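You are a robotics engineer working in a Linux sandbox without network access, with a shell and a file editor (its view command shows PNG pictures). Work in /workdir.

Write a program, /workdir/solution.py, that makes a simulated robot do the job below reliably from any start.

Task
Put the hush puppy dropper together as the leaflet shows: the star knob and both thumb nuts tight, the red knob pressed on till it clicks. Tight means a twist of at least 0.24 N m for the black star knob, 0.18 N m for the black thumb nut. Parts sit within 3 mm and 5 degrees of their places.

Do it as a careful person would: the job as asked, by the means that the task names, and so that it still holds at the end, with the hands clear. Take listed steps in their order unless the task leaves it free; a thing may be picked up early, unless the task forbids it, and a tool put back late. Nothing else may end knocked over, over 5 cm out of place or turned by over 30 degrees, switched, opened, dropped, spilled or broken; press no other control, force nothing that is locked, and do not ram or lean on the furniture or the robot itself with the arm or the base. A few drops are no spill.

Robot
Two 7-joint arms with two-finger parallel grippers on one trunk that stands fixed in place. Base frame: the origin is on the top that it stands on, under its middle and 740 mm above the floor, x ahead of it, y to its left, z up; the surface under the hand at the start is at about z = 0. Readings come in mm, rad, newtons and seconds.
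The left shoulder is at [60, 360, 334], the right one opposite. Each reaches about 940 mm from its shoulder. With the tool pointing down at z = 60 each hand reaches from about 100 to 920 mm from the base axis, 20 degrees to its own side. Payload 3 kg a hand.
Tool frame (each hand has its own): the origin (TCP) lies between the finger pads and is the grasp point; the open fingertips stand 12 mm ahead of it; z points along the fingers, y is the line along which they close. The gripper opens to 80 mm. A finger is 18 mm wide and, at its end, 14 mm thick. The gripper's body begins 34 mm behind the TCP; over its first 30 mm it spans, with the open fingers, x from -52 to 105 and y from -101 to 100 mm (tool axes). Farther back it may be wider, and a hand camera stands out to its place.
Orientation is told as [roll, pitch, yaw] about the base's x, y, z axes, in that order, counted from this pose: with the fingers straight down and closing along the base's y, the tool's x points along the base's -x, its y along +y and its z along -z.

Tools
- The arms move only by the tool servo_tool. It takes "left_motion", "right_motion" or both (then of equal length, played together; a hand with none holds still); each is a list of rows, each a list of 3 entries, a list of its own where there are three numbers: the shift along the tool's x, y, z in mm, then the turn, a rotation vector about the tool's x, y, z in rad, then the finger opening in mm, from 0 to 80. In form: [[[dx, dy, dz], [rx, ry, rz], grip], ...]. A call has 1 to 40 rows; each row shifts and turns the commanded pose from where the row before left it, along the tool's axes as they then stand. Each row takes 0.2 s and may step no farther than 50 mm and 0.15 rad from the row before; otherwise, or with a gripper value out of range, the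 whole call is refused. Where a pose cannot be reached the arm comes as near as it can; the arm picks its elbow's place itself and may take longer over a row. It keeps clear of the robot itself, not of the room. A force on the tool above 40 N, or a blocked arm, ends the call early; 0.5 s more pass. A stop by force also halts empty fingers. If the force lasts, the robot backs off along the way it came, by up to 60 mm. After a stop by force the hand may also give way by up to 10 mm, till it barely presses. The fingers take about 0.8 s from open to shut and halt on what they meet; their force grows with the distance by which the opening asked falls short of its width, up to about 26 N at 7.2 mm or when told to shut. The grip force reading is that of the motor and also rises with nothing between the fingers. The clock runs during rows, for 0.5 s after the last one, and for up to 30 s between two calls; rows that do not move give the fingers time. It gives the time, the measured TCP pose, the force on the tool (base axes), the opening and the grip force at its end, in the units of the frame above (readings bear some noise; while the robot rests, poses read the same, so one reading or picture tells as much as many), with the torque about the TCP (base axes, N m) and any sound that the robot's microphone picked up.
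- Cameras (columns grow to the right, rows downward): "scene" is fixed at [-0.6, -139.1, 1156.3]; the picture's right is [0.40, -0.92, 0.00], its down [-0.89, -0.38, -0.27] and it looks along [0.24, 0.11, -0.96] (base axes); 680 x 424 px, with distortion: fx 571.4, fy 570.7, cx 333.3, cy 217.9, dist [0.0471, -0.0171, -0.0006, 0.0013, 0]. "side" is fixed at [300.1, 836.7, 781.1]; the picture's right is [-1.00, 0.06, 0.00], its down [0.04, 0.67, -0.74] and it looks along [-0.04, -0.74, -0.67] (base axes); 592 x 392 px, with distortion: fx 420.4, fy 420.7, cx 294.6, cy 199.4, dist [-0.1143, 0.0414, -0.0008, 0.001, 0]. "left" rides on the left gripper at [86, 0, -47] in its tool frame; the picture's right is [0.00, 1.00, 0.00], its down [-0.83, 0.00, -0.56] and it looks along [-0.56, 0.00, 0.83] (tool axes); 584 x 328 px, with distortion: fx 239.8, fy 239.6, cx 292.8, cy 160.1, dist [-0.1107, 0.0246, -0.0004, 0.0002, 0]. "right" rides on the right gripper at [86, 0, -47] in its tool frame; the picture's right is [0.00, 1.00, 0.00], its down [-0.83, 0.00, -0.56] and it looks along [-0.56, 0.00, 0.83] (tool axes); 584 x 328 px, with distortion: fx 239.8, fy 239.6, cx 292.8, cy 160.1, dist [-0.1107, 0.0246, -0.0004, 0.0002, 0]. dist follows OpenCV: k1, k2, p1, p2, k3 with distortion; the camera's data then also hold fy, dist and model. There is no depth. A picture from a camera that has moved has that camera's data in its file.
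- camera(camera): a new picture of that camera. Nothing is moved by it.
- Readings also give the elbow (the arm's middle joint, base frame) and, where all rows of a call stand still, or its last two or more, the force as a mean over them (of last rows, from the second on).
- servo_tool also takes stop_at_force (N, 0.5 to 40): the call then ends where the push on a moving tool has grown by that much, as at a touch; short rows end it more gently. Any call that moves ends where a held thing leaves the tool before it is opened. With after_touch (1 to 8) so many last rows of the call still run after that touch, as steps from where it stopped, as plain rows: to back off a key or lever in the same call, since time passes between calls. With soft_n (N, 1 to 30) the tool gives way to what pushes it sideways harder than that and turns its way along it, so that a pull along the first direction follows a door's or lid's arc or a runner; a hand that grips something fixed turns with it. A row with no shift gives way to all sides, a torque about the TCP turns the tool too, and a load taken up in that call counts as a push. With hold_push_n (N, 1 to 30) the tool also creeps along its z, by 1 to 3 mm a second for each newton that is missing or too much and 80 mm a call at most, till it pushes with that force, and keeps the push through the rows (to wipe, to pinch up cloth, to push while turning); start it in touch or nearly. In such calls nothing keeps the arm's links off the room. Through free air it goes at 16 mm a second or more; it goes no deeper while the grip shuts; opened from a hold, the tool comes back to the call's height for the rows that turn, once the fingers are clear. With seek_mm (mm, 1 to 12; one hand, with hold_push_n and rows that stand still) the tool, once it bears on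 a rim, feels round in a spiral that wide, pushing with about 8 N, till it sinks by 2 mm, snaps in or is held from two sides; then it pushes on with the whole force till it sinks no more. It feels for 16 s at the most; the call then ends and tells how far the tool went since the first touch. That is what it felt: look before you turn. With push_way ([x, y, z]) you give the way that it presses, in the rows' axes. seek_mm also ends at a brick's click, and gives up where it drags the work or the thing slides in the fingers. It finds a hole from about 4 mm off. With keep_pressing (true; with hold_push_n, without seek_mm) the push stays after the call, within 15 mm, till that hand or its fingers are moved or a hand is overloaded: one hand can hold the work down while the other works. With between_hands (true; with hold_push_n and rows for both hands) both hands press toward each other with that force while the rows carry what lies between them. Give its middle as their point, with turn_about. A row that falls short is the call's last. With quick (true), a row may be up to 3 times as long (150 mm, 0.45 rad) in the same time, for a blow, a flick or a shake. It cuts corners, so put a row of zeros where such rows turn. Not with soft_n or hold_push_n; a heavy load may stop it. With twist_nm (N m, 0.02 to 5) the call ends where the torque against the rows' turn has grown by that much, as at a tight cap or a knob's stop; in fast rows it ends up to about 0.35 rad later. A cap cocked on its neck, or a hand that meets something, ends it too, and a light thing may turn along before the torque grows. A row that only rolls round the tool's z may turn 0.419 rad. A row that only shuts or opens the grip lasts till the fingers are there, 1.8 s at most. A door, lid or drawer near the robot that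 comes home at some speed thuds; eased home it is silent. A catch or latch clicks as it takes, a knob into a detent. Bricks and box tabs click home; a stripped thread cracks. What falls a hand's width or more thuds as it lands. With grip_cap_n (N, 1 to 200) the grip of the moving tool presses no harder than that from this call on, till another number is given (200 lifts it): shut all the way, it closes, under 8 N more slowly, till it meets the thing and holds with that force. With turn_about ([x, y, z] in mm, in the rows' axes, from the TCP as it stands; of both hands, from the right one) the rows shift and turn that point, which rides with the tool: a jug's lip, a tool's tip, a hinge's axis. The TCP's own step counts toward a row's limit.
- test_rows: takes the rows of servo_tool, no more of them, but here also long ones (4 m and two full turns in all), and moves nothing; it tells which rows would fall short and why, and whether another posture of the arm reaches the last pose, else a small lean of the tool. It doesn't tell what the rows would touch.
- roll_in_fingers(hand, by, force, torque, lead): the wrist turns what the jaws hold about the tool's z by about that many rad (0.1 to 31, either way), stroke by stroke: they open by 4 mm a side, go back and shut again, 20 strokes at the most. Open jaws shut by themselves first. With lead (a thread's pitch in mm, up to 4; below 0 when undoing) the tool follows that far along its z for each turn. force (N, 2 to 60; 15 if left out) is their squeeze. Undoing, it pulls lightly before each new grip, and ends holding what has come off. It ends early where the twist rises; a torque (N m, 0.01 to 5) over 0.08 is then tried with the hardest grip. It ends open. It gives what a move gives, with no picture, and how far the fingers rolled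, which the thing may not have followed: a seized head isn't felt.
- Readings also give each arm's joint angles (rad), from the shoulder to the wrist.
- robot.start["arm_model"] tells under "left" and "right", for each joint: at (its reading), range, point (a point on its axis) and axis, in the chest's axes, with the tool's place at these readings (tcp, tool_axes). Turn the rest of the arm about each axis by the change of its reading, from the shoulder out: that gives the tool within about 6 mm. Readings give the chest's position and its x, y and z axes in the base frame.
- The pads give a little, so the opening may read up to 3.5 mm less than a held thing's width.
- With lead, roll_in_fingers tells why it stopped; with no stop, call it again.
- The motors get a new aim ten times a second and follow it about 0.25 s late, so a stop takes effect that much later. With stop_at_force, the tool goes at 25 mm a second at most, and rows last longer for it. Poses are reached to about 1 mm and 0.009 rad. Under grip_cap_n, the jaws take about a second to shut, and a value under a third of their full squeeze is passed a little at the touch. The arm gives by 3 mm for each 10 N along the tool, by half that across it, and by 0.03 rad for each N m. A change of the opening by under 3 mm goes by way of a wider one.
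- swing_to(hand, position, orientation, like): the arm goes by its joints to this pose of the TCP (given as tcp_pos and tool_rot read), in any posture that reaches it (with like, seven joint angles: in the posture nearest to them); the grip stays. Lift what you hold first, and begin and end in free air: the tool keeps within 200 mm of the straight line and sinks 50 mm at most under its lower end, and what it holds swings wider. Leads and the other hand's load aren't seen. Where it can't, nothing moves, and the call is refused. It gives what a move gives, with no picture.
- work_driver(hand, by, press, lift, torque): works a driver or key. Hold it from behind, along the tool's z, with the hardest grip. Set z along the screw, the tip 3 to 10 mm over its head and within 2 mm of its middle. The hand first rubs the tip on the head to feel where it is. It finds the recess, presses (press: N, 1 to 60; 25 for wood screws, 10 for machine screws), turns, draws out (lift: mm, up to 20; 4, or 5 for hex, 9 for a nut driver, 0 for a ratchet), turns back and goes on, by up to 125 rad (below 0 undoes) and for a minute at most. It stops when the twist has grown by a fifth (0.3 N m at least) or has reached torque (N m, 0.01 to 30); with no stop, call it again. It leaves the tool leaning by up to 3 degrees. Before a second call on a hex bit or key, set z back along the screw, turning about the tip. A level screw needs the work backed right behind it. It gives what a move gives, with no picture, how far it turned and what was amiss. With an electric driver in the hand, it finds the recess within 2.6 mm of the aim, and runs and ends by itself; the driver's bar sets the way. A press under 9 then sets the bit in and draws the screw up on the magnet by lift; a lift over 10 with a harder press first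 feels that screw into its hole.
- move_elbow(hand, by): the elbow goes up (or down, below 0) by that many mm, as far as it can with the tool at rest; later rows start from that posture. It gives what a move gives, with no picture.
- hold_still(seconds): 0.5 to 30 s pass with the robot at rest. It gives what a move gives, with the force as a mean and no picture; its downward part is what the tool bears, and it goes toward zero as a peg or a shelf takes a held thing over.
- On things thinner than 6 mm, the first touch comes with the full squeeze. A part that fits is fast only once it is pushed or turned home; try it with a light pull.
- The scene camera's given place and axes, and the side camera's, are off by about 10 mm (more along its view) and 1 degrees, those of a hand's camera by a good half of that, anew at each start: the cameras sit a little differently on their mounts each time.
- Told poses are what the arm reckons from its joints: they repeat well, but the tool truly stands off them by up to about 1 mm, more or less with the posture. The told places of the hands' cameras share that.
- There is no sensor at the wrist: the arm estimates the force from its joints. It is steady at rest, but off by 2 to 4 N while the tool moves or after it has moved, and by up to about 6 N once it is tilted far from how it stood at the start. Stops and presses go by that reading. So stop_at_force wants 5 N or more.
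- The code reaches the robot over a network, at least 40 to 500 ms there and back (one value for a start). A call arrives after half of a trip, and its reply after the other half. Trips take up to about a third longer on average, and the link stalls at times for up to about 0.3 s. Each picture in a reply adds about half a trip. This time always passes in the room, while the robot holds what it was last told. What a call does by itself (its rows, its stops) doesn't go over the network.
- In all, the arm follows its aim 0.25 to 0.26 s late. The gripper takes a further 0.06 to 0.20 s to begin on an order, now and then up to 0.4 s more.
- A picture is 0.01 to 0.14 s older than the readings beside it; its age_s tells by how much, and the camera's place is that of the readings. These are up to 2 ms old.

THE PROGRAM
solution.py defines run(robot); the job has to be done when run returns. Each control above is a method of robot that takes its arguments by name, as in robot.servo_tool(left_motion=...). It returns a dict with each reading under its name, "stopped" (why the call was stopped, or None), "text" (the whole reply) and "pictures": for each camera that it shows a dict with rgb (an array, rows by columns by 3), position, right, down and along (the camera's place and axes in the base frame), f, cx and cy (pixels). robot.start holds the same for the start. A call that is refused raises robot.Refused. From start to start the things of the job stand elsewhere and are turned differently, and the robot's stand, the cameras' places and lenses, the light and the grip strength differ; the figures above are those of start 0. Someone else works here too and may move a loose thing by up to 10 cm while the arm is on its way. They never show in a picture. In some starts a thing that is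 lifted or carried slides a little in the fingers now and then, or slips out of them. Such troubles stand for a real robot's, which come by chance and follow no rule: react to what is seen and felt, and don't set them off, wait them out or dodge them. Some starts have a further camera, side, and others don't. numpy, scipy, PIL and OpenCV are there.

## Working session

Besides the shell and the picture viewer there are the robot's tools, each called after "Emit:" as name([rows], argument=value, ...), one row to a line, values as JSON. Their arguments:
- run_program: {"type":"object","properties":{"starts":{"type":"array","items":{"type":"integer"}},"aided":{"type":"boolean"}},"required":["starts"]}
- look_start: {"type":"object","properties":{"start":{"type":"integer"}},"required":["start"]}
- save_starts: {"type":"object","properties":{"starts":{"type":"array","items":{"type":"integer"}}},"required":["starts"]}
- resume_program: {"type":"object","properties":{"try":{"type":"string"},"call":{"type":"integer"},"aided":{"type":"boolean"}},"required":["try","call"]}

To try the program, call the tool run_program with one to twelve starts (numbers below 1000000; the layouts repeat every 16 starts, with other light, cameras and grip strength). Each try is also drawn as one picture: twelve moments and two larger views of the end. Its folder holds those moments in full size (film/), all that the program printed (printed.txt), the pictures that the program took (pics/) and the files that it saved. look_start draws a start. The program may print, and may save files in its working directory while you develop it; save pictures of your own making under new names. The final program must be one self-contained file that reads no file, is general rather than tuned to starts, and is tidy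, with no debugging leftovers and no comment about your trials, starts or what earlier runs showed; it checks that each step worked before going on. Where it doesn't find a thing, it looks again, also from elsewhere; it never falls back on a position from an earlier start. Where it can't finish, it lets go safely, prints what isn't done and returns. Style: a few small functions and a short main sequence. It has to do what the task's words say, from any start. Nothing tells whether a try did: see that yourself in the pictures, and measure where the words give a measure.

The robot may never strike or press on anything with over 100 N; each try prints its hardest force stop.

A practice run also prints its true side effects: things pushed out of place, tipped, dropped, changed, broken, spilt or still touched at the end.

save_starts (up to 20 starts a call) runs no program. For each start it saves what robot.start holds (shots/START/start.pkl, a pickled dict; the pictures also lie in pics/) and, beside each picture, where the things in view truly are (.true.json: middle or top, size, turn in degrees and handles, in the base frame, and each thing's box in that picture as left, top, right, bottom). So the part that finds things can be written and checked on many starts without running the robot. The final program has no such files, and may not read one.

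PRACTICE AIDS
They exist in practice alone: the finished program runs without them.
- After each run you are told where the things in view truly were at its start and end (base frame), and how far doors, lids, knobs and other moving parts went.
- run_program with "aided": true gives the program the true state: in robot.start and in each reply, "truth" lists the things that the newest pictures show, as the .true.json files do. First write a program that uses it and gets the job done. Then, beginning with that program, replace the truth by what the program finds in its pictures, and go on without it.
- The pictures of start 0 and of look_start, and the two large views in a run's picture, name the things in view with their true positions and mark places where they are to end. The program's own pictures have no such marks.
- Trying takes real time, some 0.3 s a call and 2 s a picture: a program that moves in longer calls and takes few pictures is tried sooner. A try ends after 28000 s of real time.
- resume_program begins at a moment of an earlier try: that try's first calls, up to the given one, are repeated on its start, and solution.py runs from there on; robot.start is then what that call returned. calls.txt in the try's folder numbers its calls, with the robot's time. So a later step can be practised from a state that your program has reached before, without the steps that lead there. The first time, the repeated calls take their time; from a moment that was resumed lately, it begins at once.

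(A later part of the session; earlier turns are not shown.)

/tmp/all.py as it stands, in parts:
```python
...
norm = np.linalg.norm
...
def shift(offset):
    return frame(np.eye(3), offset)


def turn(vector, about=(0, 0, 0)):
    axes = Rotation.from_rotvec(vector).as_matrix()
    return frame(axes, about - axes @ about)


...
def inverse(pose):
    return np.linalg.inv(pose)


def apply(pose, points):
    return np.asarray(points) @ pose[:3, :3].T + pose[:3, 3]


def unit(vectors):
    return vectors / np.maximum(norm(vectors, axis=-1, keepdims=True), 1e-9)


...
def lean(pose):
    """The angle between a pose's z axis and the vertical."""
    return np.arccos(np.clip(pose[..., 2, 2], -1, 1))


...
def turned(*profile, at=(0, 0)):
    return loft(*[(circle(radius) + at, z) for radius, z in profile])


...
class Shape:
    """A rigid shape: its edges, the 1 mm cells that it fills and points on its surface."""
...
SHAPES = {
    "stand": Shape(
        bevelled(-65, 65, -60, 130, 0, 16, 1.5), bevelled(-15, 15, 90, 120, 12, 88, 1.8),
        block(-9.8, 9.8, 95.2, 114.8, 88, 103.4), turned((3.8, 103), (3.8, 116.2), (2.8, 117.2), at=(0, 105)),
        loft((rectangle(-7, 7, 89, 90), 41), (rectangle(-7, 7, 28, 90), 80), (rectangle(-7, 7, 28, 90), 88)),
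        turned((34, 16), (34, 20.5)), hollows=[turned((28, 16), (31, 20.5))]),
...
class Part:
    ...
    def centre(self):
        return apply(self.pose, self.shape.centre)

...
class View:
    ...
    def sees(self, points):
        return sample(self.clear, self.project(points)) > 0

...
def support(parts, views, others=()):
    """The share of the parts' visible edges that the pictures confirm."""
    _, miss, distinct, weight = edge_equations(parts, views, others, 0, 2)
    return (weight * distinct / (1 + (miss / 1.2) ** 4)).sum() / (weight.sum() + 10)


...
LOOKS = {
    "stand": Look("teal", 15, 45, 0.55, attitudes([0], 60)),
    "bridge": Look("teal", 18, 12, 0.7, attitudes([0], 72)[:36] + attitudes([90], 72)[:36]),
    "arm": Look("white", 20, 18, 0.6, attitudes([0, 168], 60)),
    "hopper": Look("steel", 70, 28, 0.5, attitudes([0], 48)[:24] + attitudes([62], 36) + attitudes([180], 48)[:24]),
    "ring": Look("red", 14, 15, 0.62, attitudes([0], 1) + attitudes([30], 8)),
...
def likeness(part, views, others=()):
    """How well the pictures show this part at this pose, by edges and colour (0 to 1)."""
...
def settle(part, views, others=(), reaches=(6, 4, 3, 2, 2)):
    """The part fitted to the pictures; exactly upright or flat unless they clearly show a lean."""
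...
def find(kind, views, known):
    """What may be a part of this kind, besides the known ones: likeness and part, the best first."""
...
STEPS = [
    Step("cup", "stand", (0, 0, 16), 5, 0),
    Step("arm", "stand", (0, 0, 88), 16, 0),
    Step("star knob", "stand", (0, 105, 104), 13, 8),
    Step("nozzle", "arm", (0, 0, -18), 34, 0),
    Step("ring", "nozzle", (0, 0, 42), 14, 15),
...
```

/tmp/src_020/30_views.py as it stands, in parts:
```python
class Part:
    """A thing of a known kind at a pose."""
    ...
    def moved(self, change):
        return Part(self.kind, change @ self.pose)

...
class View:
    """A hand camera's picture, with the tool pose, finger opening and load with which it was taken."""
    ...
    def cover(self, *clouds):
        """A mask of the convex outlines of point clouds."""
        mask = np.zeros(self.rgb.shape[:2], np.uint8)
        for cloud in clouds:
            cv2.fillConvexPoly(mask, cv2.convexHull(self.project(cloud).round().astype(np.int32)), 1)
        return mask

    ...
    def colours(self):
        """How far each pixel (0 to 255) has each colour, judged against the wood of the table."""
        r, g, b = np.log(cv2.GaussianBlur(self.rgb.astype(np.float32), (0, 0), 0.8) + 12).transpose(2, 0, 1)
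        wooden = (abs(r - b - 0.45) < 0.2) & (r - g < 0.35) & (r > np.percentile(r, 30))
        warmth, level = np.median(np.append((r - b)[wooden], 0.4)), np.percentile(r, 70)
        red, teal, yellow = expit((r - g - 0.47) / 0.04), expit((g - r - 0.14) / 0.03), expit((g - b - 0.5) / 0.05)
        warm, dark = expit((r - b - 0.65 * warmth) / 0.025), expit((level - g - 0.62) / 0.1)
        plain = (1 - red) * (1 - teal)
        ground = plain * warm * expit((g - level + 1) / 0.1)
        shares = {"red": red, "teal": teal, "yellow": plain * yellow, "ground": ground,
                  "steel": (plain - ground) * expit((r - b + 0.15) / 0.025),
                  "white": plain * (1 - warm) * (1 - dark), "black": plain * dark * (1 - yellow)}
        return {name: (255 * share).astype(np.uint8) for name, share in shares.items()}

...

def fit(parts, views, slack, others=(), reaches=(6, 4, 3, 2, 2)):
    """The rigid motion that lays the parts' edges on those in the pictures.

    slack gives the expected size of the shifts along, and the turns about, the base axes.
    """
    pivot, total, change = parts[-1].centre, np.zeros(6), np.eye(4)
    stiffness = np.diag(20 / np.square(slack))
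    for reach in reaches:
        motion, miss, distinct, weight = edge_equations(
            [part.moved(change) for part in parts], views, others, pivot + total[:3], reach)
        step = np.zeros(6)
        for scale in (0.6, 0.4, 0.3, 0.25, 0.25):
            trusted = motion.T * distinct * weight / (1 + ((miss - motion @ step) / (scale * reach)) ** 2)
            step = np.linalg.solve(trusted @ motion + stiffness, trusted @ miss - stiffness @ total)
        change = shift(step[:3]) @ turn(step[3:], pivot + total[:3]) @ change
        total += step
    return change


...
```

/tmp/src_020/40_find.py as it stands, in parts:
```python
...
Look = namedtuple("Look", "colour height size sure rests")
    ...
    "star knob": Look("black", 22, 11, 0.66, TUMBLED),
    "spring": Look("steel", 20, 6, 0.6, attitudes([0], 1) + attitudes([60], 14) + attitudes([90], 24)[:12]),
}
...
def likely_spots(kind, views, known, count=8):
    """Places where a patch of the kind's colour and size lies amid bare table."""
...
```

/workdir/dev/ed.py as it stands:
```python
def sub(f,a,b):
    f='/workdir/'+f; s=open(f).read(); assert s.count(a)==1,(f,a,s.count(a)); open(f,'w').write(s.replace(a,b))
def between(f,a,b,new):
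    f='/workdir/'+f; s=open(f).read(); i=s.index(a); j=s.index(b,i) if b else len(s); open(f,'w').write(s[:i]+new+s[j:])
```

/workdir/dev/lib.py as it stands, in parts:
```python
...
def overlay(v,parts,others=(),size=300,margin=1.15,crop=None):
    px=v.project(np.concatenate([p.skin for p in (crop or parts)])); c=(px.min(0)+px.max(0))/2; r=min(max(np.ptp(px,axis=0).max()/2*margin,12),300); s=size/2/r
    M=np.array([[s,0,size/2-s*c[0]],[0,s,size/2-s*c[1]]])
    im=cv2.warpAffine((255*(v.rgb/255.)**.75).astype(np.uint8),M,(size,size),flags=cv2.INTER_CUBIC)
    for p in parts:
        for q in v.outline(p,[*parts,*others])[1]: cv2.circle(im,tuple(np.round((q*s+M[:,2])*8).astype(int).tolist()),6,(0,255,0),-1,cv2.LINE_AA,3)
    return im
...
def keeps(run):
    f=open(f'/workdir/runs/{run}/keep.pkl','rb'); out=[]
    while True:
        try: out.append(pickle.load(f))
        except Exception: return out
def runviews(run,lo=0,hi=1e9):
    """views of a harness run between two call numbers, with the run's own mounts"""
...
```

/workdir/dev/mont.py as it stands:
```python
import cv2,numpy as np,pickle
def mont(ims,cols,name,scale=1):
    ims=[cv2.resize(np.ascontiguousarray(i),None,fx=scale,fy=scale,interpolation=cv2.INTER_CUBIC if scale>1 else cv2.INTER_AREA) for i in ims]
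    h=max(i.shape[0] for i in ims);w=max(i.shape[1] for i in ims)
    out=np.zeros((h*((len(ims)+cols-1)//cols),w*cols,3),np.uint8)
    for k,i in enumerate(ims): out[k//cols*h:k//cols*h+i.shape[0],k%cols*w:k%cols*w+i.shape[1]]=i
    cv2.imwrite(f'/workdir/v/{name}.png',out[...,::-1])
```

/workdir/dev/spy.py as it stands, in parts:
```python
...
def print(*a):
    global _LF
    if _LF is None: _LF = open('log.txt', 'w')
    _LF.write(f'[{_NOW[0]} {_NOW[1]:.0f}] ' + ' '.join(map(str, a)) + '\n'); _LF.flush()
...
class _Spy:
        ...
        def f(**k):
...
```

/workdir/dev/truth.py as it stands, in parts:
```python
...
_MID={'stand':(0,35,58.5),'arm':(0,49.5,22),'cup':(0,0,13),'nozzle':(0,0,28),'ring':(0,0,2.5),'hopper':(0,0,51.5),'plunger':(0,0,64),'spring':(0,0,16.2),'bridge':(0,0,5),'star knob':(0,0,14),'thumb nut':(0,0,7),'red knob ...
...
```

```bash
cd /workdir && export OMP_NUM_THREADS=1 OPENBLAS_NUM_THREADS=1 && cp -r src dev/old/src_021 && python3 - <<'E'
exec(open('dev/ed.py').read())
sub('src/30_views.py','''def fit(parts, views, slack, others=(), reaches=(6, 4, 3, 2, 2)):''','''def fit(parts, views, slack, others=(), reaches=(6, 4, 3, 2, 2), pivot=None):''')
sub('src/30_views.py','''    pivot, total, change = parts[-1].centre, np.zeros(6), np.eye(4)
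''','''    pivot, total, change = parts[-1].centre if pivot is None else pivot, np.zeros(6), np.eye(4)
''')
E
cat > dev/t41.py <<'E'
exec(open('/workdir/dev/lib.py').read())
D=pickle.load(open('/workdir/dev/loadset.pkl','rb'))
def getview(v):
    if 'rgb' not in v['pic']: v['pic']['rgb']=cv2.imread(v['file'])[...,::-1].copy()
    return v
def m_new(load,v,sx=0.15,gate=0):
    plumb=turn(np.arctan2(v['tool'][2,0],-v['tool'][2,2])*Y)@shift(-5*Z)
    if 'V' not in v: v['V']=[View(v['pic'],plumb,v['opening'],v['mount'])]
    views,held=v['V'],load.moved(plumb)
    slid=held.moved(fit([held],views,(sx,0.4,5,0.005,0.2,0.005),reaches=(14,9,6,4,3),pivot=np.zeros(3)))
    if norm(slid.skin-held.skin,axis=1).max()<gate:
        slid=held.moved(fit([held],views,(sx,0.3,0.3,0.005,0.015,0.005),reaches=(5,3,3),pivot=np.zeros(3)))
    return slid.moved(inverse(plumb))
M={'fig':lambda l,v:l,'old':lambda l,v:Part(l.kind,v['old']),'new':m_new,'new.3':lambda l,v:m_new(l,v,.3),'gate':lambda l,v:m_new(l,v,.15,2)}
if __name__=='__main__':
  for kind in sys.argv[1:] or dict.fromkeys(s.kind for s in STEPS):
    R={m:[] for m in [*M,'slid','rot']}
    for c in D:
        V=[getview(dict(v,pic=dict(v['pic']))) for v in c['views'] if not v['touched'] and c['kind']==kind]
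        if len(V)>1 and lean(V[-1]['tool']@c['prior'])<0.2:
            for m in R:
                l=Part(kind,c['prior']); f=M.get(m,M['gate']); VV=V
                if m=='slid': l=l.moved(shift(5*V[-1]['tool'][2,:3])); VV=V[-1:]
                if m=='rot': l=l.moved(turn(0.12*Y*(-1)**c['g'],5*Z)); VV=V[-1:]
                for v in VV: l=f(l,v)
                e=v['tool'][:3,:3]@(apply(l.pose,_MID[kind])-v['mid']); ex=unit(v['tool'][:3,0]*(1,1,0))
                R[m].append([e@ex,e[2],abs(np.degrees(lean(v['tool']@l.pose))-v['tilt'])])
    print(kind,len(R['fig']))
    for m,r in R.items(): r=np.array(r); print('  %-6s'%m,'mean',r.mean(0),'sd',r.std(0)[:2],'max',abs(r).max(0))
E
python3 dev/t41.py
```

```text
cup 21
  fig    mean [-0.29  0.2   0.73] sd [0.77 0.45] max [2.08 0.82 2.5 ]
  old    mean [0.03 0.51 0.67] sd [0.82 0.85] max [1.79 2.12 2.54]
  new    mean [-0.22  0.45  0.78] sd [0.8  0.87] max [2.24 2.54 2.31]
  new.3  mean [-0.04  0.67  0.56] sd [0.76 0.73] max [1.89 2.25 1.71]
  gate   mean [-0.17  0.2   0.83] sd [0.79 0.55] max [2.11 1.39 2.79]
  slid   mean [-0.27  0.74  0.8 ] sd [0.77 1.07] max [2.05 3.58 1.95]
  rot    mean [-0.39  0.84  1.87] sd [0.87 1.93] max [ 3.    5.94 10.29]
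arm 20
  fig    mean [0.03 0.14 0.39] sd [0.7  0.84] max [1.78 2.45 2.  ]
  old    mean [0.04 0.19 0.45] sd [0.56 0.49] max [1.44 1.25 1.71]
  new    mean [0.07 0.27 0.58] sd [0.57 0.47] max [1.59 1.37 1.7 ]
  new.3  mean [0.09 0.28 0.53] sd [0.57 0.47] max [1.52 1.4  1.71]
  gate   mean [0.1  0.23 0.47] sd [0.57 0.52] max [1.6  1.23 1.75]
  slid   mean [0.01 0.51 0.71] sd [0.74 0.75] max [2.3  2.82 1.63]
  rot    mean [-0.24  0.53  2.14] sd [0.69 0.93] max [1.62 2.96 6.78]
star knob 20
  fig    mean [0.35 0.5  0.35] sd [0.79 0.72] max [2.16 1.6  0.87]
  old    mean [0.42 0.54 0.5 ] sd [1.16 0.84] max [2.68 3.4  2.87]
  new    mean [0.32 0.21 0.49] sd [0.77 0.54] max [2.06 1.27 1.33]
  new.3  mean [0.26 0.18 0.47] sd [0.75 0.53] max [1.95 1.24 1.26]
  gate   mean [0.35 0.22 0.33] sd [0.79 0.57] max [2.19 1.21 0.76]
  slid   mean [0.09 0.73 4.6 ] sd [0.81 1.23] max [ 2.08  4.5  18.45]
  rot    mean [0.35 0.2  0.49] sd [0.78 0.55] max [2.17 1.25 1.41]
nozzle 14
  fig    mean [0.23 0.27 0.27] sd [0.61 0.42] max [2.02 1.23 0.85]
  old    mean [0.05 0.16 0.37] sd [0.5 0.3] max [1.32 0.77 1.61]
  new    mean [0.11 0.23 0.45] sd [0.4  0.29] max [0.97 0.77 1.78]
  new.3  mean [0.05 0.18 0.43] sd [0.42 0.31] max [1.05 0.77 1.72]
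  gate   mean [0.13 0.21 0.42] sd [0.4  0.25] max [0.94 0.55 1.76]
  slid   mean [1.24 2.35 4.63] sd [1.71 2.37] max [ 6.55  6.29 14.73]
  rot    mean [0.42 0.29 0.59] sd [1.34 0.35] max [5.1  0.92 2.82]
ring 14
  fig    mean [ 0.23 -0.49  0.38] sd [0.6  0.42] max [1.45 1.23 2.08]
  old    mean [-0.25 -0.18  0.55] sd [0.53 0.44] max [0.97 1.05 2.59]
  new    mean [0.14 0.12 0.54] sd [0.59 0.35] max [1.42 1.18 2.86]
  new.3  mean [0.06 0.07 0.54] sd [0.55 0.34] max [1.27 1.15 2.87]
  gate   mean [0.08 0.01 0.57] sd [0.56 0.42] max [1.3  1.34 2.76]
  slid   mean [0.28 1.71 3.77] sd [0.59 1.61] max [1.46 5.23 8.58]
  rot    mean [0.2  0.14 0.5 ] sd [0.6  0.39] max [1.45 1.39 2.55]
hopper 14
  fig    mean [-0.23 -0.03  0.44] sd [1.18 0.7 ] max [2.93 1.34 0.71]
  old    mean [-0.31  0.07  0.51] sd [0.86 0.49] max [1.83 1.31 0.97]
  new    mean [-0.11 -0.1   0.67] sd [1.14 0.57] max [2.94 1.36 1.74]
  new.3  mean [-0.22 -0.06  0.62] sd [1.04 0.56] max [2.88 1.37 1.76]
  gate   mean [-0.13  0.03  0.67] sd [1.2  0.61] max [3.29 1.5  1.78]
  slid   mean [-0.08  0.64  0.96] sd [1.05 0.71] max [2.18 2.4  1.8 ]
  rot    mean [-0.11  0.27  1.55] sd [1.44 0.98] max [3.46 2.41 3.99]
plunger 14
  fig    mean [-0.26  0.05  0.31] sd [0.5  0.57] max [1.09 1.15 0.53]
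  old    mean [0.5  1.32 1.88] sd [0.61 0.77] max [1.66 2.76 2.8 ]
  new    mean [-0.68  0.1   0.91] sd [0.5  0.57] max [1.59 1.07 1.82]
  new.3  mean [-0.65  0.15  0.89] sd [0.48 0.54] max [1.56 1.03 1.82]
  gate   mean [-0.82 -0.31  1.13] sd [0.44 0.5 ] max [1.45 1.21 1.75]
  slid   mean [-0.61  0.35  0.86] sd [0.43 0.44] max [1.42 0.9  1.68]
  rot    mean [-0.65  0.19  0.82] sd [0.44 0.48] max [1.41 0.81 1.61]
spring 15
  fig    mean [ 0.1  -0.13  0.75] sd [0.51 0.65] max [1.54 1.32 6.6 ]
  old    mean [-1.33 -0.87  1.24] sd [2.03 1.47] max [6.55 4.03 5.01]
  new    mean [-0.14 -0.01  2.31] sd [0.81 0.91] max [2.01 1.94 7.52]
  new.3  mean [-0.13 -0.03  2.45] sd [0.83 0.91] max [2.03 1.95 7.52]
  gate   mean [-0.01  0.02  1.95] sd [0.73 0.72] max [1.55 1.5  6.73]
  slid   mean [0.22 3.58 4.44] sd [0.82 1.94] max [ 2.06  7.8  18.9 ]
  rot    mean [-0.28  0.03  2.65] sd [0.89 0.63] max [1.78 1.31 6.9 ]
bridge 13
  fig    mean [-0.29 -0.12  0.44] sd [0.53 0.93] max [1.08 2.67 2.76]
  old    mean [-0.52 -0.3   0.22] sd [0.49 0.46] max [1.26 1.03 0.48]
  new    mean [-0.32 -0.23  0.26] sd [0.47 0.43] max [0.99 0.82 0.57]
  new.3  mean [-0.46 -0.3   0.24] sd [0.43 0.47] max [1.01 1.04 0.55]
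  gate   mean [-0.32 -0.25  0.26] sd [0.47 0.44] max [0.98 0.83 0.52]
  slid   mean [-0.26  2.06  1.5 ] sd [0.56 3.05] max [1.14 6.12 4.03]
  rot    mean [-0.28 -0.23  0.55] sd [0.5  0.41] max [0.95 0.79 3.62]
thumb nut 24
  fig    mean [-0.31 -0.47  0.42] sd [0.6  0.63] max [1.85 1.64 1.86]
  old    mean [-0.85 -0.36  0.6 ] sd [0.62 0.57] max [2.21 1.43 3.83]
  new    mean [-0.27 -0.1   0.82] sd [0.61 0.6 ] max [1.88 1.74 3.02]
  new.3  mean [-0.31 -0.12  0.81] sd [0.6  0.59] max [1.9  1.76 3.02]
  gate   mean [-0.37 -0.17  0.62] sd [0.61 0.53] max [1.89 1.37 3.89]
  slid   mean [-0.35  0.52  2.27] sd [0.62 1.48] max [ 2.03  4.99 16.59]
  rot    mean [-0.25 -0.19  2.33] sd [0.72 0.72] max [1.89 2.2  6.76]
red knob 7
  fig    mean [0.05 0.05 0.73] sd [0.44 0.33] max [0.58 0.48 2.94]
  old    mean [0.41 0.56 1.81] sd [2.06 1.37] max [4.82 2.99 3.82]
  new    mean [-0.19  0.4   2.65] sd [0.63 1.19] max [1.25 3.2  5.76]
  new.3  mean [-0.11  0.39  2.34] sd [0.5  1.17] max [0.75 3.15 5.87]
  gate   mean [-0.14  0.45  2.54] sd [0.63 1.16] max [1.25 3.2  5.97]
  slid   mean [-0.32  0.21  2.09] sd [0.49 1.13] max [1.28 2.93 3.96]
  rot    mean [0.   0.11 1.68] sd [0.46 0.67] max [0.81 1.67 5.15]
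```

```bash
cd /workdir && export OMP_NUM_THREADS=1 OPENBLAS_NUM_THREADS=1 && grep -h -e 'spring' runs/021_start20/log.txt | grep -e seen -e found -e choose | sed 's/  */ /g; s/\[ /[/g; s/ \]/]/g' | cut -c1-160 | head -14; grep -h -e 'spring' runs/020_start4/log.txt | grep -e seen -e found -e choose -e gripp | sed 's/  */ /g; s/\[ /[/g; s/ \]/]/g' | cut -c1-160 | head -14; cat > dev/t42.py <<'E'
exec(open('/workdir/dev/lib.py').read())
ims=[]
for run in ('021_start20','020_start4'):
    K=[k for k in keeps(run) if k[1]=='seen' and k[2]=='spring'][:2]
    for k in K:
        V=runviews(run,k[0]-14,k[0])[-3:]
        for v in V: ims.append(overlay(v,[],size=300,margin=1.5,crop=[Part('spring',k[3])]))
mont(ims,6,'a')
E
python3 dev/t42.py
```

```text
[107 169] found spring 0.48 at [463. -205.5 6.4] lean 90.0 | err [1.5 -1.3 -2.6] tilt 90
[664 1074] choose spring left total 22.4 STAGED fitter right 1.3 tilt 90 world 2 [0. 14. 16.]
[686 1117] seen spring 0.41 [-1.73 -0.2 3.83] at [459.8 -172.7 10.2] lean 90.0 | err [-0.3 -0.9 1.2] tilt 90
[686 1117] choose spring left total 16.9 STAGED fitter right 1.3 tilt 90 world 11 [0. 12. 16.]
[699 1140] seen spring 0.40 [-2.52 0.25 -1.58] at [458.9 -205.5 8.6] lean 90.0 | err [-2.8 -1.3 -0.4] tilt 90
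[699 1140] choose spring left total 16.2 STAGED fitter right 1.3 tilt 90 world 11 [0. 14. 16.]
[712 1161] seen spring 0.34 [1.55 -1.47 -2.14] at [460.5 -174. 6.5] lean 90.0 | err [-1.2 -2.1 -2.5] tilt 90
[712 1161] found spring 0.38 at [451.4 -206.4 20.5] lean 90.0 | err [-10.9 -2.2 11.5] tilt 90
[820 1348] found spring 0.53 at [462. -205.2 8.9] lean 90.0 | err [0.2 -1. -0.1] tilt 90
[820 1348] choose spring left total 16.6 STAGED fitter right 1.3 tilt 90 world 17 [0. 14. 16.]
[842 1396] seen spring 0.39 [-2.53 -0.82 -0.46] at [457.8 -173.1 8.5] lean 90.0 | err [-2.4 -1.2 -0.5] tilt 90
[842 1396] choose spring left total 17.7 STAGED fitter right 1.3 tilt 90 world 3 [0. 14. 16.]
[855 1414] seen spring 0.34 [0.57 1.33 -1.42] at [461.1 -204.6 7.] lean 90.0 | err [-1.7 -0.5 -2.] tilt 90
[855 1414] found spring 0.39 at [453. -206. 21.2] lean 90.0 | err [-9. -1.9 12.2] tilt 90
[108 159] found spring 0.48 at [460.5 -172.4 7.8] lean 90.0 | err [0.6 -0.6 -1.2] tilt 90
```

View /workdir/v/a.png

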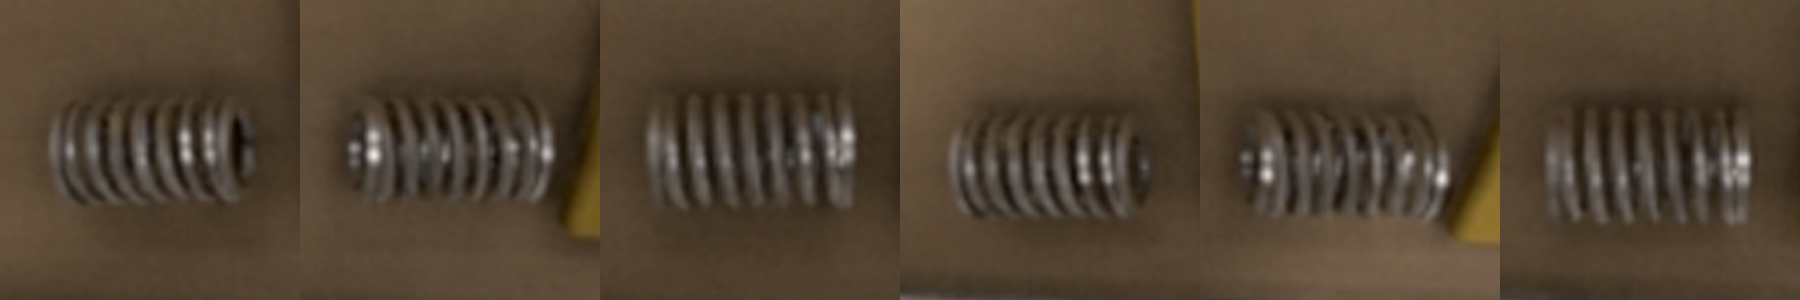

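```bash
cd /workdir && export OMP_NUM_THREADS=1 OPENBLAS_NUM_THREADS=1 && cat > dev/t43.py <<'E'
exec(open('/workdir/dev/lib.py').read())
if not os.path.exists('/tmp/springset.pkl'):
    S=[]
    for run in sorted(os.listdir('/workdir/runs')):
        if run[:3] not in('020','021'): continue
        for k in [k for k in keeps(run) if k[1]=='seen' and k[2]=='spring']:
            V=runviews(run,k[0]-14,k[0])[-3:]
            t=[p for p in V[-1].truth if p.kind=='spring']
            if t: S.append((run,k[3],[(v.picture,v.tool,v.opening,inverse(v.tool)@v.pose) for v in V],t[0].mid,t[0].tilt))
    pickle.dump(S,open('/tmp/springset.pkl','wb'))
S=[(r,P,[View(*v) for v in V],m,t) for r,P,V,m,t in pickle.load(open('/tmp/springset.pkl','rb'))]
def tube(r,L,ri,b=0):
    z0=16.2-L/2; z1=16.2+L/2
    prof=[(r,z0),(r,z1)] if not b else [(r-b,z0),(r,z0+b),(r,z1-b),(r-b,z1)]
    return Shape(turned(*prof),hollows=[turned((ri,z0),(ri,z1))] if ri else [])
def rings(r,L,n,w=2.4):
    return Shape(*[turned((r,z),(r,z+w)) for z in np.linspace(16.2-L/2,16.2+L/2-w,n)],hollows=[turned((r-w,16.2-L/2),(r-w,16.2+L/2))])
if __name__=='__main__':
  rng=np.random.default_rng(0)
  for name in sys.argv[1:]:
    SHAPES['spring']=eval(name); print(name)
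    for lying in (0,1):
        R=[]
        for r,P,V,m,t in S:
            if (t>45)!=lying: continue
            for i in range(3):
                p=Part('spring',P); p=p.moved(shift(m-apply(P,_MID['spring'])+rng.normal(0,1.5,3))); s=settle(p,V,(),(10,6,4,3,2))
                R.append([*(apply(s.pose,_MID['spring'])-m),support([s],V),likeness(s,V),np.degrees(abs(lean(s.pose)-lying*np.pi/2))])
        R=np.array(R); print('  ',lying,len(R),'mean',R.mean(0),'sd',R.std(0)[:3],'max',abs(R).max(0)[[0,1,2,5]],'min',R.min(0)[3:5])
E
python3 dev/t43.py "tube(9.7,32.5,7.2)" "tube(9.2,32.5,7)" "tube(9.2,33,0)" "tube(9.5,33,6.8,0.8)" "tube(9.2,33.5,6.8)" "rings(9.5,32.5,8)" "rings(9.2,32.5,7)"
```

```text
tube(9.7,32.5,7.2)
   0 54 mean [-0.02 -0.06  0.13  0.62  0.62  0.  ] sd [0.47 0.45 0.52] max [0.98 0.99 2.85 0.  ] min [0.48 0.48]
   1 39 mean [-1.72 -1.   -0.45  0.38  0.38  3.27] sd [1.66 1.43 3.08] max [ 4.91  3.99  9.96 41.78] min [0.3 0.3]
tube(9.2,32.5,7)
   0 54 mean [ 0.07 -0.06 -0.23  0.59  0.59  0.  ] sd [0.63 0.41 0.94] max [1.36 1.01 3.75 0.  ] min [0.47 0.47]
   1 39 mean [-1.63 -0.94 -0.49  0.37  0.37  3.42] sd [1.98 1.56 2.66] max [ 5.46  5.36  7.38 41.83] min [0.27 0.27]
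tube(9.2,33,0)
   0 54 mean [ 0.04 -0.21 -0.4   0.61  0.61  0.  ] sd [0.61 0.58 1.42] max [1.26 2.45 5.32 0.  ] min [0.45 0.45]
   1 39 mean [-0.91 -0.97 -0.48  0.36  0.36  3.25] sd [2.05 1.35 3.1 ] max [ 4.27  3.84  9.24 38.25] min [0.25 0.25]
tube(9.5,33,6.8,0.8)
   0 54 mean [ 0.04 -0.15 -0.39  0.59  0.59  0.  ] sd [0.6  0.56 1.21] max [1.29 1.93 3.92 0.  ] min [0.47 0.47]
   1 39 mean [-1.4  -0.7   0.04  0.39  0.39  3.31] sd [2.01 1.6  3.1 ] max [ 4.46  4.74 11.04 41.59] min [0.31 0.31]
tube(9.2,33.5,6.8)
   0 54 mean [ 0.01 -0.06 -0.28  0.59  0.59  0.  ] sd [0.61 0.32 0.91] max [1.2  0.61 2.11 0.  ] min [0.45 0.45]
   1 39 mean [-1.24 -0.26 -0.39  0.37  0.37  3.43] sd [1.97 2.11 2.32] max [ 4.76  5.5   6.68 40.77] min [0.27 0.27]
rings(9.5,32.5,8)
   0 54 mean [ 0.07 -0.29 -0.15  0.49  0.49  0.  ] sd [0.49 1.04 2.36] max [1.1  4.37 6.93 0.  ] min [0.35 0.35]
   1 39 mean [ 0.29  0.19 -1.39  0.47  0.47  3.1 ] sd [1.08 1.56 1.45] max [ 2.71  3.27  5.57 41.73] min [0.19 0.19]
rings(9.2,32.5,7)
   0 54 mean [ 0.07 -0.21  0.03  0.48  0.48  0.  ] sd [0.69 0.94 2.11] max [1.58 3.82 7.23 0.  ] min [0.37 0.37]
   1 39 mean [ 0.03 -0.39 -1.02  0.45  0.45  2.99] sd [1.54 1.39 2.12] max [ 3.92  2.64  5.96 41.01] min [0.18 0.18]
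```

```bash
cd /workdir && export OMP_NUM_THREADS=1 OPENBLAS_NUM_THREADS=1 && cat > dev/t44.py <<'E'
__name__='x'; exec(open('/workdir/dev/t43.py').read())
def K(n): return cv2.getStructuringElement(cv2.MORPH_ELLIPSE,(n,n))
def op(n): return lambda im: cv2.morphologyEx(im,cv2.MORPH_OPEN,K(n))
def cl(n): return lambda im: cv2.morphologyEx(im,cv2.MORPH_CLOSE,K(n))
def df(n): return lambda im: cl(n)(im)-op(n)(im)
def ratio(n): return lambda im: (255*(op(n)(im)+5.)/(cl(n)(im)+5.)).astype(np.uint8)
def smooth(f): return lambda im: f(cv2.GaussianBlur(im,(0,0),0.7))
def alt(v,f): return View({**v.picture,'rgb':f(v.rgb)},v.tool,v.opening,inverse(v.tool)@v.pose)
rng=np.random.default_rng(0)
print([(r,round(np.degrees(lean(P)))) for r,P,V,m,t in S if t>45])
for name in sys.argv[1:]:
    fs=eval(name); print(name)
    for lying in (0,1):
        R=[]
        for r,P,V,m,t in S:
            if (t>45)!=lying or abs(np.degrees(lean(P))-t)>10: continue
            V=[alt(v,f) if f else v for v in V for f in fs]
            for i in range(3):
                p=Part('spring',P); p=p.moved(shift(m-apply(P,_MID['spring'])+rng.normal(0,1.5,3))); s=settle(p,V,(),(10,6,4,3,2))
                R.append([*(apply(s.pose,_MID['spring'])-m),support([s],V),np.degrees(abs(lean(s.pose)-lying*np.pi/2))])
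        R=np.array(R); print('  ',lying,len(R),'mean',R.mean(0),'sd',R.std(0)[:3],'max',abs(R).max(0)[[0,1,2,4]],'min',R.min(0)[3:4])
E
python3 dev/t44.py "[0]" "[op(7)]" "[op(9)]" "[cl(7)]" "[df(7)]" "[df(9)]" "[ratio(7)]" "[0,op(7)]" "[0,df(7)]"
```

```text
[('021_start20', 90), ('021_start20', 90), ('021_start20', 90), ('021_start20', 90), ('021_start20', 90), ('021_start20', 90), ('021_start20', 90), ('021_start20', 90), ('021_start20', 90), ('021_start20', 48), ('021_start20', 90), ('021_start20', 78), ('021_start20', 90)]
[0]
   0 54 mean [-0.02 -0.06  0.07  0.62  0.  ] sd [0.47 0.45 0.51] max [0.96 0.98 2.73 0.  ] min [0.48]
   1 33 mean [-1.64 -0.61  0.05  0.38  0.59] sd [1.79 1.74 2.46] max [ 4.52  4.57 10.5  13.58] min [0.28]
[op(7)]
   0 54 mean [-0.03 -0.15 -0.18  0.46  0.  ] sd [0.49 0.6  0.99] max [1.05 1.42 4.8  0.  ] min [0.33]
   1 33 mean [-1.67 -0.57  0.73  0.32  2.16] sd [1.91 1.91 3.53] max [ 4.8   5.09 10.45 20.16] min [0.26]
[op(9)]
   0 54 mean [-0.04 -0.21 -0.18  0.43  0.  ] sd [0.46 0.58 0.74] max [0.77 1.3  1.66 0.  ] min [0.31]
   1 33 mean [-0.73 -0.91 -1.27  0.31  5.03] sd [1.92 2.22 3.97] max [ 6.27  4.66 11.16 23.81] min [0.25]
[cl(7)]
   0 54 mean [ 0.12 -0.07  0.22  0.43  0.32] sd [0.68 0.54 0.49] max [2.4  1.81 1.23 8.77] min [0.27]
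   1 33 mean [-1.43 -0.92 -0.13  0.31  0.  ] sd [1.36 0.79 3.89] max [ 4.08  1.62 12.36  0.  ] min [0.23]
[df(7)]
   0 54 mean [-0.23 -0.2  -0.14  0.57  0.  ] sd [0.53 0.55 0.66] max [1.43 1.22 1.91 0.  ] min [0.43]
   1 33 mean [-1.54 -0.8   0.18  0.5   0.  ] sd [1.4  0.84 1.88] max [5.06 2.72 6.37 0.  ] min [0.34]
[df(9)]
   0 54 mean [-0.14 -0.15 -0.    0.57  0.  ] sd [0.45 0.5  0.57] max [0.89 1.05 2.09 0.  ] min [0.46]
   1 33 mean [-1.81 -0.99  0.31  0.48  0.  ] sd [1.57 0.75 3.44] max [ 5.32  2.11 10.98  0.  ] min [0.35]
[ratio(7)]
   0 54 mean [-0.28 -0.32 -0.41  0.44  0.  ] sd [0.6  0.72 1.06] max [1.65 1.46 4.6  0.  ] min [0.33]
   1 33 mean [-1.15 -0.56  0.64  0.44  0.28] sd [2.39 1.38 2.25] max [8.05 4.42 7.15 9.37] min [0.26]
[0,op(7)]
   0 54 mean [-0.04 -0.1   0.02  0.54  0.  ] sd [0.47 0.48 0.41] max [0.94 1.09 1.26 0.  ] min [0.43]
   1 33 mean [-1.63 -0.83  0.22  0.35  1.54] sd [1.7  1.2  2.93] max [ 4.19  2.68  9.82 17.88] min [0.28]
[0,df(7)]
   0 54 mean [-0.1  -0.08  0.02  0.6   0.  ] sd [0.46 0.47 0.37] max [0.83 0.92 0.99 0.  ] min [0.47]
   1 33 mean [-1.42 -0.97  0.51  0.43  0.  ] sd [1.41 1.03 1.62] max [4.46 4.3  6.94 0.  ] min [0.29]
```

```bash
cd /workdir && export OMP_NUM_THREADS=1 OPENBLAS_NUM_THREADS=1 && cat > dev/t45.py <<'E'
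exec(open('/workdir/dev/lib.py').read())
def K(n): return cv2.getStructuringElement(cv2.MORPH_ELLIPSE,(n,n))
def df(n): return lambda im: cv2.morphologyEx(im,cv2.MORPH_CLOSE,K(n))-cv2.morphologyEx(im,cv2.MORPH_OPEN,K(n))
def alt(v,f): return View({**v.picture,'rgb':f(v.rgb)},v.tool,v.opening,inverse(v.tool)@v.pose)
LOOKS['spring']=LOOKS['spring']._replace(sure=2)
for run in sys.argv[1:]:
    ck=pickle.load(open(f'/workdir/runs/{run}/ck0.pkl','rb')); V=runviews(run,0,ck['call'])
    known=[Part(*p) for p in ck['room']['loose']+ck['room']['seated']]; sp=[p for p in known if p.kind=='spring']; rest=[p for p in known if p.kind!='spring']
    A={v:alt(v,df(7)) for v in V}
    def sc(p):
        W=sorted((v for v in V if v.sees(p.centre[None])[0]),key=lambda v:norm(v.eye-p.centre))[:6]
        return likeness(p,W),support([p],[A[v] for v in W])*likeness(p,W)/support([p],W)
    F=[p for s,p in find('spring',V,known)[:8]]
    S=np.array([sc(p) for p in F]+[(0,0)])
    print(run,'true',np.array(sc(sp[0])),'lying' if lean(sp[0].pose)>1 else '','false',S.max(0),S.mean(1).max().round(2))
E
(python3 dev/t45.py 021_start{20,16,17,19,22,23,25,27} > /tmp/o1 2>&1 & python3 dev/t45.py 020_start{4,1,2,5,8,13,15} 021_start28 > /tmp/o2 2>&1; wait; cat /tmp/o1 /tmp/o2)
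```

```text
021_start20 true [0.48 0.47] lying false [0.43 0.33] 0.38
021_start16 true [0.71 0.62]  false [0.42 0.38] 0.39
021_start17 true [0.55 0.5 ]  false [0.46 0.37] 0.42
021_start19 true [0.71 0.7 ]  false [0.48 0.44] 0.45
021_start22 true [0.67 0.66]  false [0.44 0.41] 0.41
021_start23 true [0.68 0.67]  false [0.45 0.43] 0.41
021_start25 true [0.7  0.66]  false [0.49 0.45] 0.46
021_start27 true [0.64 0.61]  false [0.45 0.41] 0.42
020_start4 true [0.48 0.61] lying false [0.42 0.43] 0.42
020_start1 true [0.65 0.63]  false [0.51 0.4 ] 0.43
020_start2 true [0.58 0.54]  false [0.4  0.33] 0.37
020_start5 true [0.64 0.6 ]  false [0.41 0.43] 0.4
020_start8 true [0.59 0.56]  false [0.41 0.42] 0.41
020_start13 true [0.7 0.7]  false [0.44 0.37] 0.38
020_start15 true [0.67 0.68]  false [0.41 0.39] 0.37
021_start28 true [0.67 0.61]  false [0.44 0.45] 0.45
```

```bash
cd /workdir && export OMP_NUM_THREADS=1 OPENBLAS_NUM_THREADS=1 && cat > dev/t46.py <<'E'
exec(open('/workdir/dev/lib.py').read())
LOOKS['spring']=LOOKS['spring']._replace(sure=2); ims=[]
for run in sys.argv[1:]:
    ck=pickle.load(open(f'/workdir/runs/{run}/ck0.pkl','rb')); V=runviews(run,0,ck['call'])
    known=[Part(*p) for p in ck['room']['loose']+ck['room']['seated']]; sp=[p for p in known if p.kind=='spring']
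    for s,p in [(0,sp[0])]+find('spring',V,known)[:5]:
        W=sorted((v for v in V if v.sees(p.centre[None])[0]),key=lambda v:norm(v.eye-p.centre))[:6]
        im=overlay(W[0],[p],size=200,margin=3); cv2.putText(im,'%.2f %d %s %d'%(s,len(W),p.centre.round().astype(int),np.degrees(lean(p.pose))),(2,12),0,.36,(255,255,0)); ims.append(im)
mont(ims,6,'a')
E
python3 dev/t46.py 021_start20 020_start1 021_start25 021_start19 020_start4
```

```text
(no output)
```

View /workdir/v/a.png

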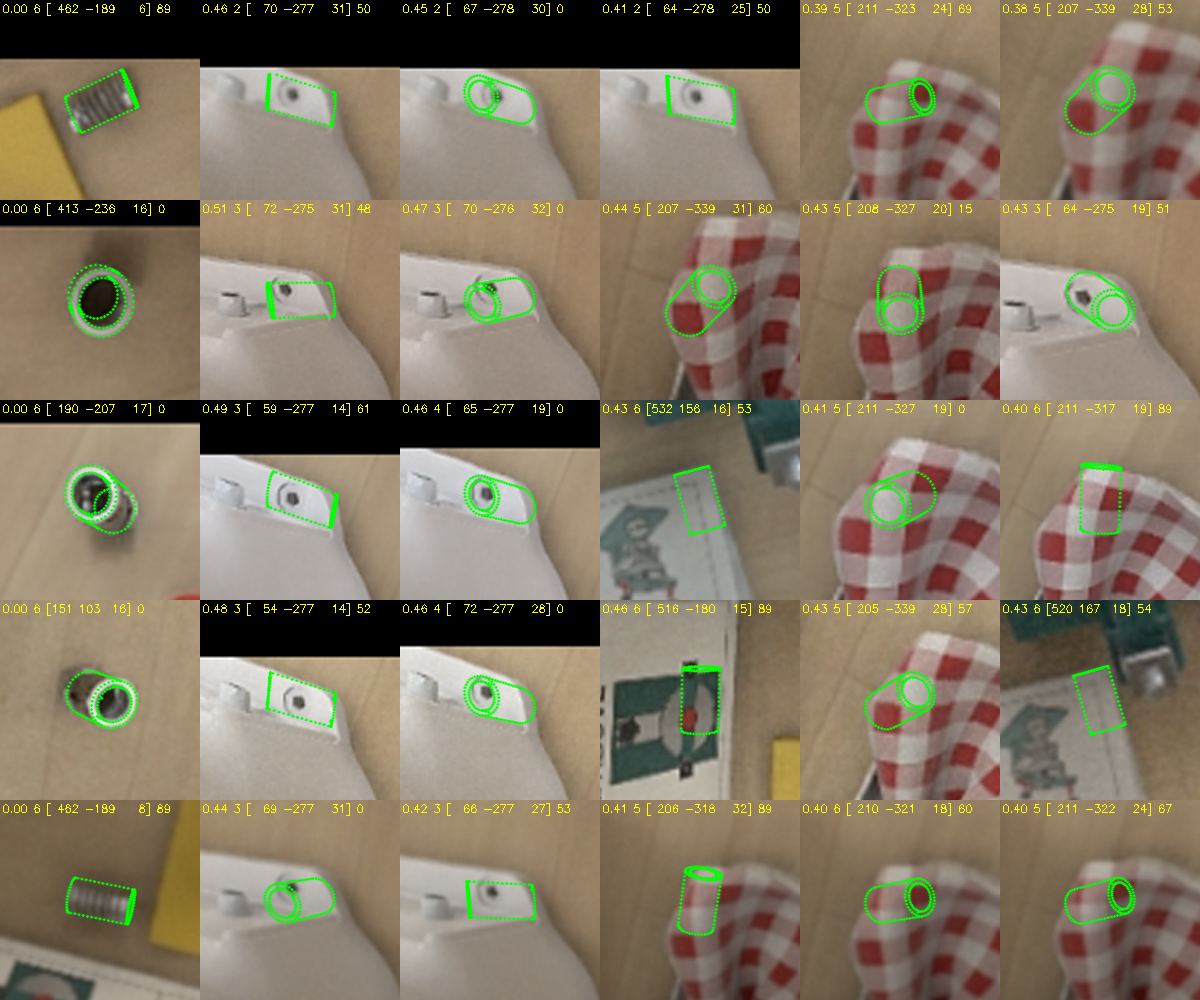

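```bash
cd /workdir && export OMP_NUM_THREADS=1 OPENBLAS_NUM_THREADS=1 && python3 - <<'E'
exec(open('dev/ed.py').read())
sub('src/30_views.py','''        shares = {"red": red, "teal": teal, "yellow": plain * yellow, "ground": ground,
                  "steel": (plain - ground) * expit((r - b + 0.15) / 0.025),
                  "white": plain * (1 - warm) * (1 - dark), "black": plain * dark * (1 - yellow)}
''','''        steel = (plain - ground) * expit((r - b + 0.15) / 0.025)
        shares = {"red": red, "teal": teal, "yellow": plain * yellow, "ground": ground,
                  "steel": steel, "dull steel": steel * expit((level - g - 0.05) / 0.07),
                  "white": plain * (1 - warm) * (1 - dark), "black": plain * dark * (1 - yellow)}
''')
sub('src/40_find.py','"spring": Look("steel"','"spring": Look("dull steel"')
E
cat > dev/t45.py <<'E'
exec(open('/workdir/dev/lib.py').read())
LOOKS['spring']=LOOKS['spring']._replace(sure=2)
for run in sys.argv[1:]:
    ck=pickle.load(open(f'/workdir/runs/{run}/ck0.pkl','rb')); V=runviews(run,0,ck['call'])
    known=[Part(*p) for p in ck['room']['loose']+ck['room']['seated']]; sp=[p for p in known if p.kind=='spring']; rest=[p for p in known if p.kind!='spring']
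    def sc(p,V=V):
        W=sorted((v for v in V if v.sees(p.centre[None])[0]),key=lambda v:norm(v.eye-p.centre))[:6]
        return np.array([likeness(p,W),support([p],W)])
    F=find('spring',V,known)[:2]; rank=norm(likely_spots('spring',V,rest)-sp[0].centre,axis=1).argmin()
    more=[(k[1],sc(Part('spring',k[3]),runviews(run,k[0]-14,k[0])[-3:])) for k in keeps(run) if k[1] in('seen','seated') and k[2]=='spring'][-2:]
    print(run,'true',sc(sp[0]),rank,'lying' if lean(sp[0].pose)>1 else '','false',[(round(s,2),p.centre.round().astype(int).tolist()) for s,p in F[:1]],*[f'{a} {b}' for a,b in more])
E
(python3 dev/t45.py 021_start{20,16,17,19,22,23,25,27,30} > /tmp/o1 2>&1 & python3 dev/t45.py 020_start{4,1,2,5,8,9,13,15} 021_start28 > /tmp/o2 2>&1; wait; cat /tmp/o1 /tmp/o2 | sed 's/np.float64//')
```

```text
021_start20 true [0.48 0.48] 0 lying false [((0.37), [222, -314, 13])] seen [0.35 0.35] seen [0.37 0.37]
021_start16 true [0.7  0.71] 1  false [((0.42), [155, -473, 24])] seen [0.63 0.63] seated [0.55 0.55]
021_start17 true [0.55 0.55] 0  false [((0.46), [524, -208, 16])] seen [0.58 0.58] seated [0.53 0.53]
021_start19 true [0.58 0.71] 0  false [((0.46), [516, -181, 15])]
021_start22 true [0.67 0.67] 0  false [((0.44), [528, -181, 20])] seen [0.58 0.58] seated [0.54 0.54]
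021_start23 true [0.68 0.68] 0  false [((0.45), [526, -155, 16])] seen [0.69 0.69] seated [0.64 0.64]
021_start25 true [0.7 0.7] 0  false [((0.5), [535, -192, 16])] seen [0.62 0.62] seated [0.57 0.57]
021_start27 true [0.64 0.64] 0  false [((0.47), [522, -217, 17])] seen [0.55 0.55] seated [0.51 0.51]
021_start30 true [0.61 0.66] 0  false [((0.42), [524, 111, 24])] seen [0.5 0.5] seated [0.44 0.44]
020_start4 true [0.48 0.48] 0 lying false [((0.48), [519, -199, 17])]
020_start1 true [0.65 0.65] 0  false [((0.47), [524, -194, 17])]
020_start2 true [0.45 0.62] 0  false [((0.44), [534, -199, 16])] seen [0.68 0.68] seated [0.5 0.5]
020_start5 true [0.64 0.64] 0  false [((0.38), [533, -64, 21])] seen [0.67 0.67] seated [0.59 0.59]
020_start8 true [0.59 0.59] 0  false [((0.43), [516, -276, 18])]
020_start9 true [0.51 0.51] 0  false [((0.39), [528, 149, 9])] seen [0.59 0.59] seated [0.54 0.54]
020_start13 true [0.61 0.7 ] 0  false [((0.45), [530, -222, 17])] seen [0.58 0.58] seated [0.42 0.42]
020_start15 true [0.59 0.67] 0  false [((0.39), [158, 730, 23])] seen [0.67 0.67] seated [0.47 0.47]
021_start28 true [0.67 0.67] 0  false [((0.22), [372, 612, 28])] seen [0.48 0.48] seated [0.57 0.57]
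```

```bash
cd /workdir && export OMP_NUM_THREADS=1 OPENBLAS_NUM_THREADS=1 && python3 - <<'E'
exec(open('dev/ed.py').read())
sub('src/30_views.py','''        steel = (plain - ground) * expit((r - b + 0.15) / 0.025)
        shares = {"red": red, "teal": teal, "yellow": plain * yellow, "ground": ground,
                  "steel": steel, "dull steel": steel * expit((level - g - 0.05) / 0.07),
''','''        shares = {"red": red, "teal": teal, "yellow": plain * yellow, "ground": ground,
                  "steel": (plain - ground) * expit((r - b + 0.15) / 0.025),
''')
sub('src/40_find.py','"spring": Look("dull steel"','"spring": Look("steel"')
E
cat > dev/t45.py <<'E'
exec(open('/workdir/dev/lib.py').read())
LOOKS['spring']=LOOKS['spring']._replace(sure=2)
def around(p,V):
    W=sorted((v for v in V if v.sees(p.centre[None])[0]),key=lambda v:norm(v.eye-p.centre))[:6]
    out=[]
    for v in W:
        m=v.cover(p.skin); rim=(cv2.dilate(m,np.ones((13,13)))-cv2.dilate(m,np.ones((5,5))))*v.clear>0
        out.append(v.colours['ground'][rim]/255)
    return np.concatenate(out).mean()
for run in sys.argv[1:]:
    ck=pickle.load(open(f'/workdir/runs/{run}/ck0.pkl','rb')); V=runviews(run,0,ck['call'])
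    known=[Part(*p) for p in ck['room']['loose']+ck['room']['seated']]; sp=[p for p in known if p.kind=='spring']; rest=[p for p in known if p.kind!='spring']
    F=find('spring',V,known)[:5]
    print(run[4:],'true',np.array([around(p,V) for p in known]),'\n      false',*['%.2f/%.2f'%(s,around(p,V)) for s,p in F])
E
(python3 dev/t45.py 021_start{20,16,17,19,25,27} > /tmp/o1 2>&1 & python3 dev/t45.py 020_start{4,1,2,5,13} 021_start28 > /tmp/o2 2>&1; wait; cat /tmp/o1 /tmp/o2 | sed 's/np.float64//')
```

```text
start20 true [0.9  0.97 0.9  0.92 0.64 0.99 0.98 0.95 0.99 0.9  0.98 0.96 0.92] 
      false 0.46/0.39 0.45/0.35 0.41/0.35 0.39/0.58 0.38/0.62
start16 true [0.97 0.96 0.84 0.95 0.79 0.95 0.88 0.85 0.97 0.88 0.96 0.94 0.9 ] 
      false 0.42/0.56 0.42/0.56 0.42/0.46 0.40/0.73 0.40/0.76
start17 true [0.92 0.99 0.69 0.95 0.71 0.99 0.99 0.97 0.99 0.98 0.99 0.95 0.94] 
      false 0.50/0.41 0.45/0.44 0.45/0.64 0.42/0.43 0.41/0.42
start19 true [0.92 0.99 0.86 0.94 0.63 0.97 0.83 0.95 0.97 0.95 0.97 0.99 0.91] 
      false 0.48/0.45 0.46/0.50 0.46/0.12 0.43/0.60 0.43/0.48
start25 true [0.95 0.98 0.66 0.97 0.69 0.95 0.99 0.87 0.99 0.99 0.99 0.97 0.94] 
      false 0.49/0.47 0.46/0.49 0.43/0.47 0.41/0.41 0.40/0.48
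start27 true [0.96 0.98 0.95 0.97 0.7  0.95 0.95 0.96 0.96 0.96 0.97 0.93 0.88] 
      false 0.47/0.44 0.45/0.42 0.44/0.56 0.40/0.45 0.39/0.45
start4 true [0.91 0.97 0.91 0.92 0.63 0.99 0.99 0.96 0.99 0.93 0.97 0.98 0.96] 
      false 0.44/0.36 0.42/0.37 0.41/0.71 0.40/0.47 0.40/0.51
start1 true [0.92 0.99 0.68 0.93 0.7  0.97 0.98 0.96 0.99 0.98 0.98 0.91 0.92] 
      false 0.51/0.42 0.47/0.38 0.44/0.62 0.43/0.52 0.43/0.43
start2 true [0.93 0.97 0.84 0.95 0.69 0.93 0.87 0.98 0.97 0.92 0.97 0.99 0.94] 
      false 0.43/0.53 0.42/0.54 0.40/0.59 0.37/0.48 0.37/0.48
start5 true [0.99 0.99 0.95 0.99 0.84 0.97 0.97 0.96 0.94 0.93 0.88 0.98 0.91] 
      false 0.42/0.39 0.41/0.34 0.39/0.38 0.39/0.55 0.38/0.55
start13 true [0.96 0.97 0.86 0.98 0.74 0.85 0.93 0.97 0.98 0.97 0.92 0.99 0.92] 
      false 0.44/0.47 0.44/0.22 0.40/0.52 0.40/0.47 0.40/0.19
start28 true [0.98 0.85 0.97 0.96 0.74 0.85 0.97 0.81 0.86 0.81 0.69 0.9  0.77] 
      false 0.44/0.41 0.43/0.50 0.40/0.33 0.32/0.43 0.22/0.88
```

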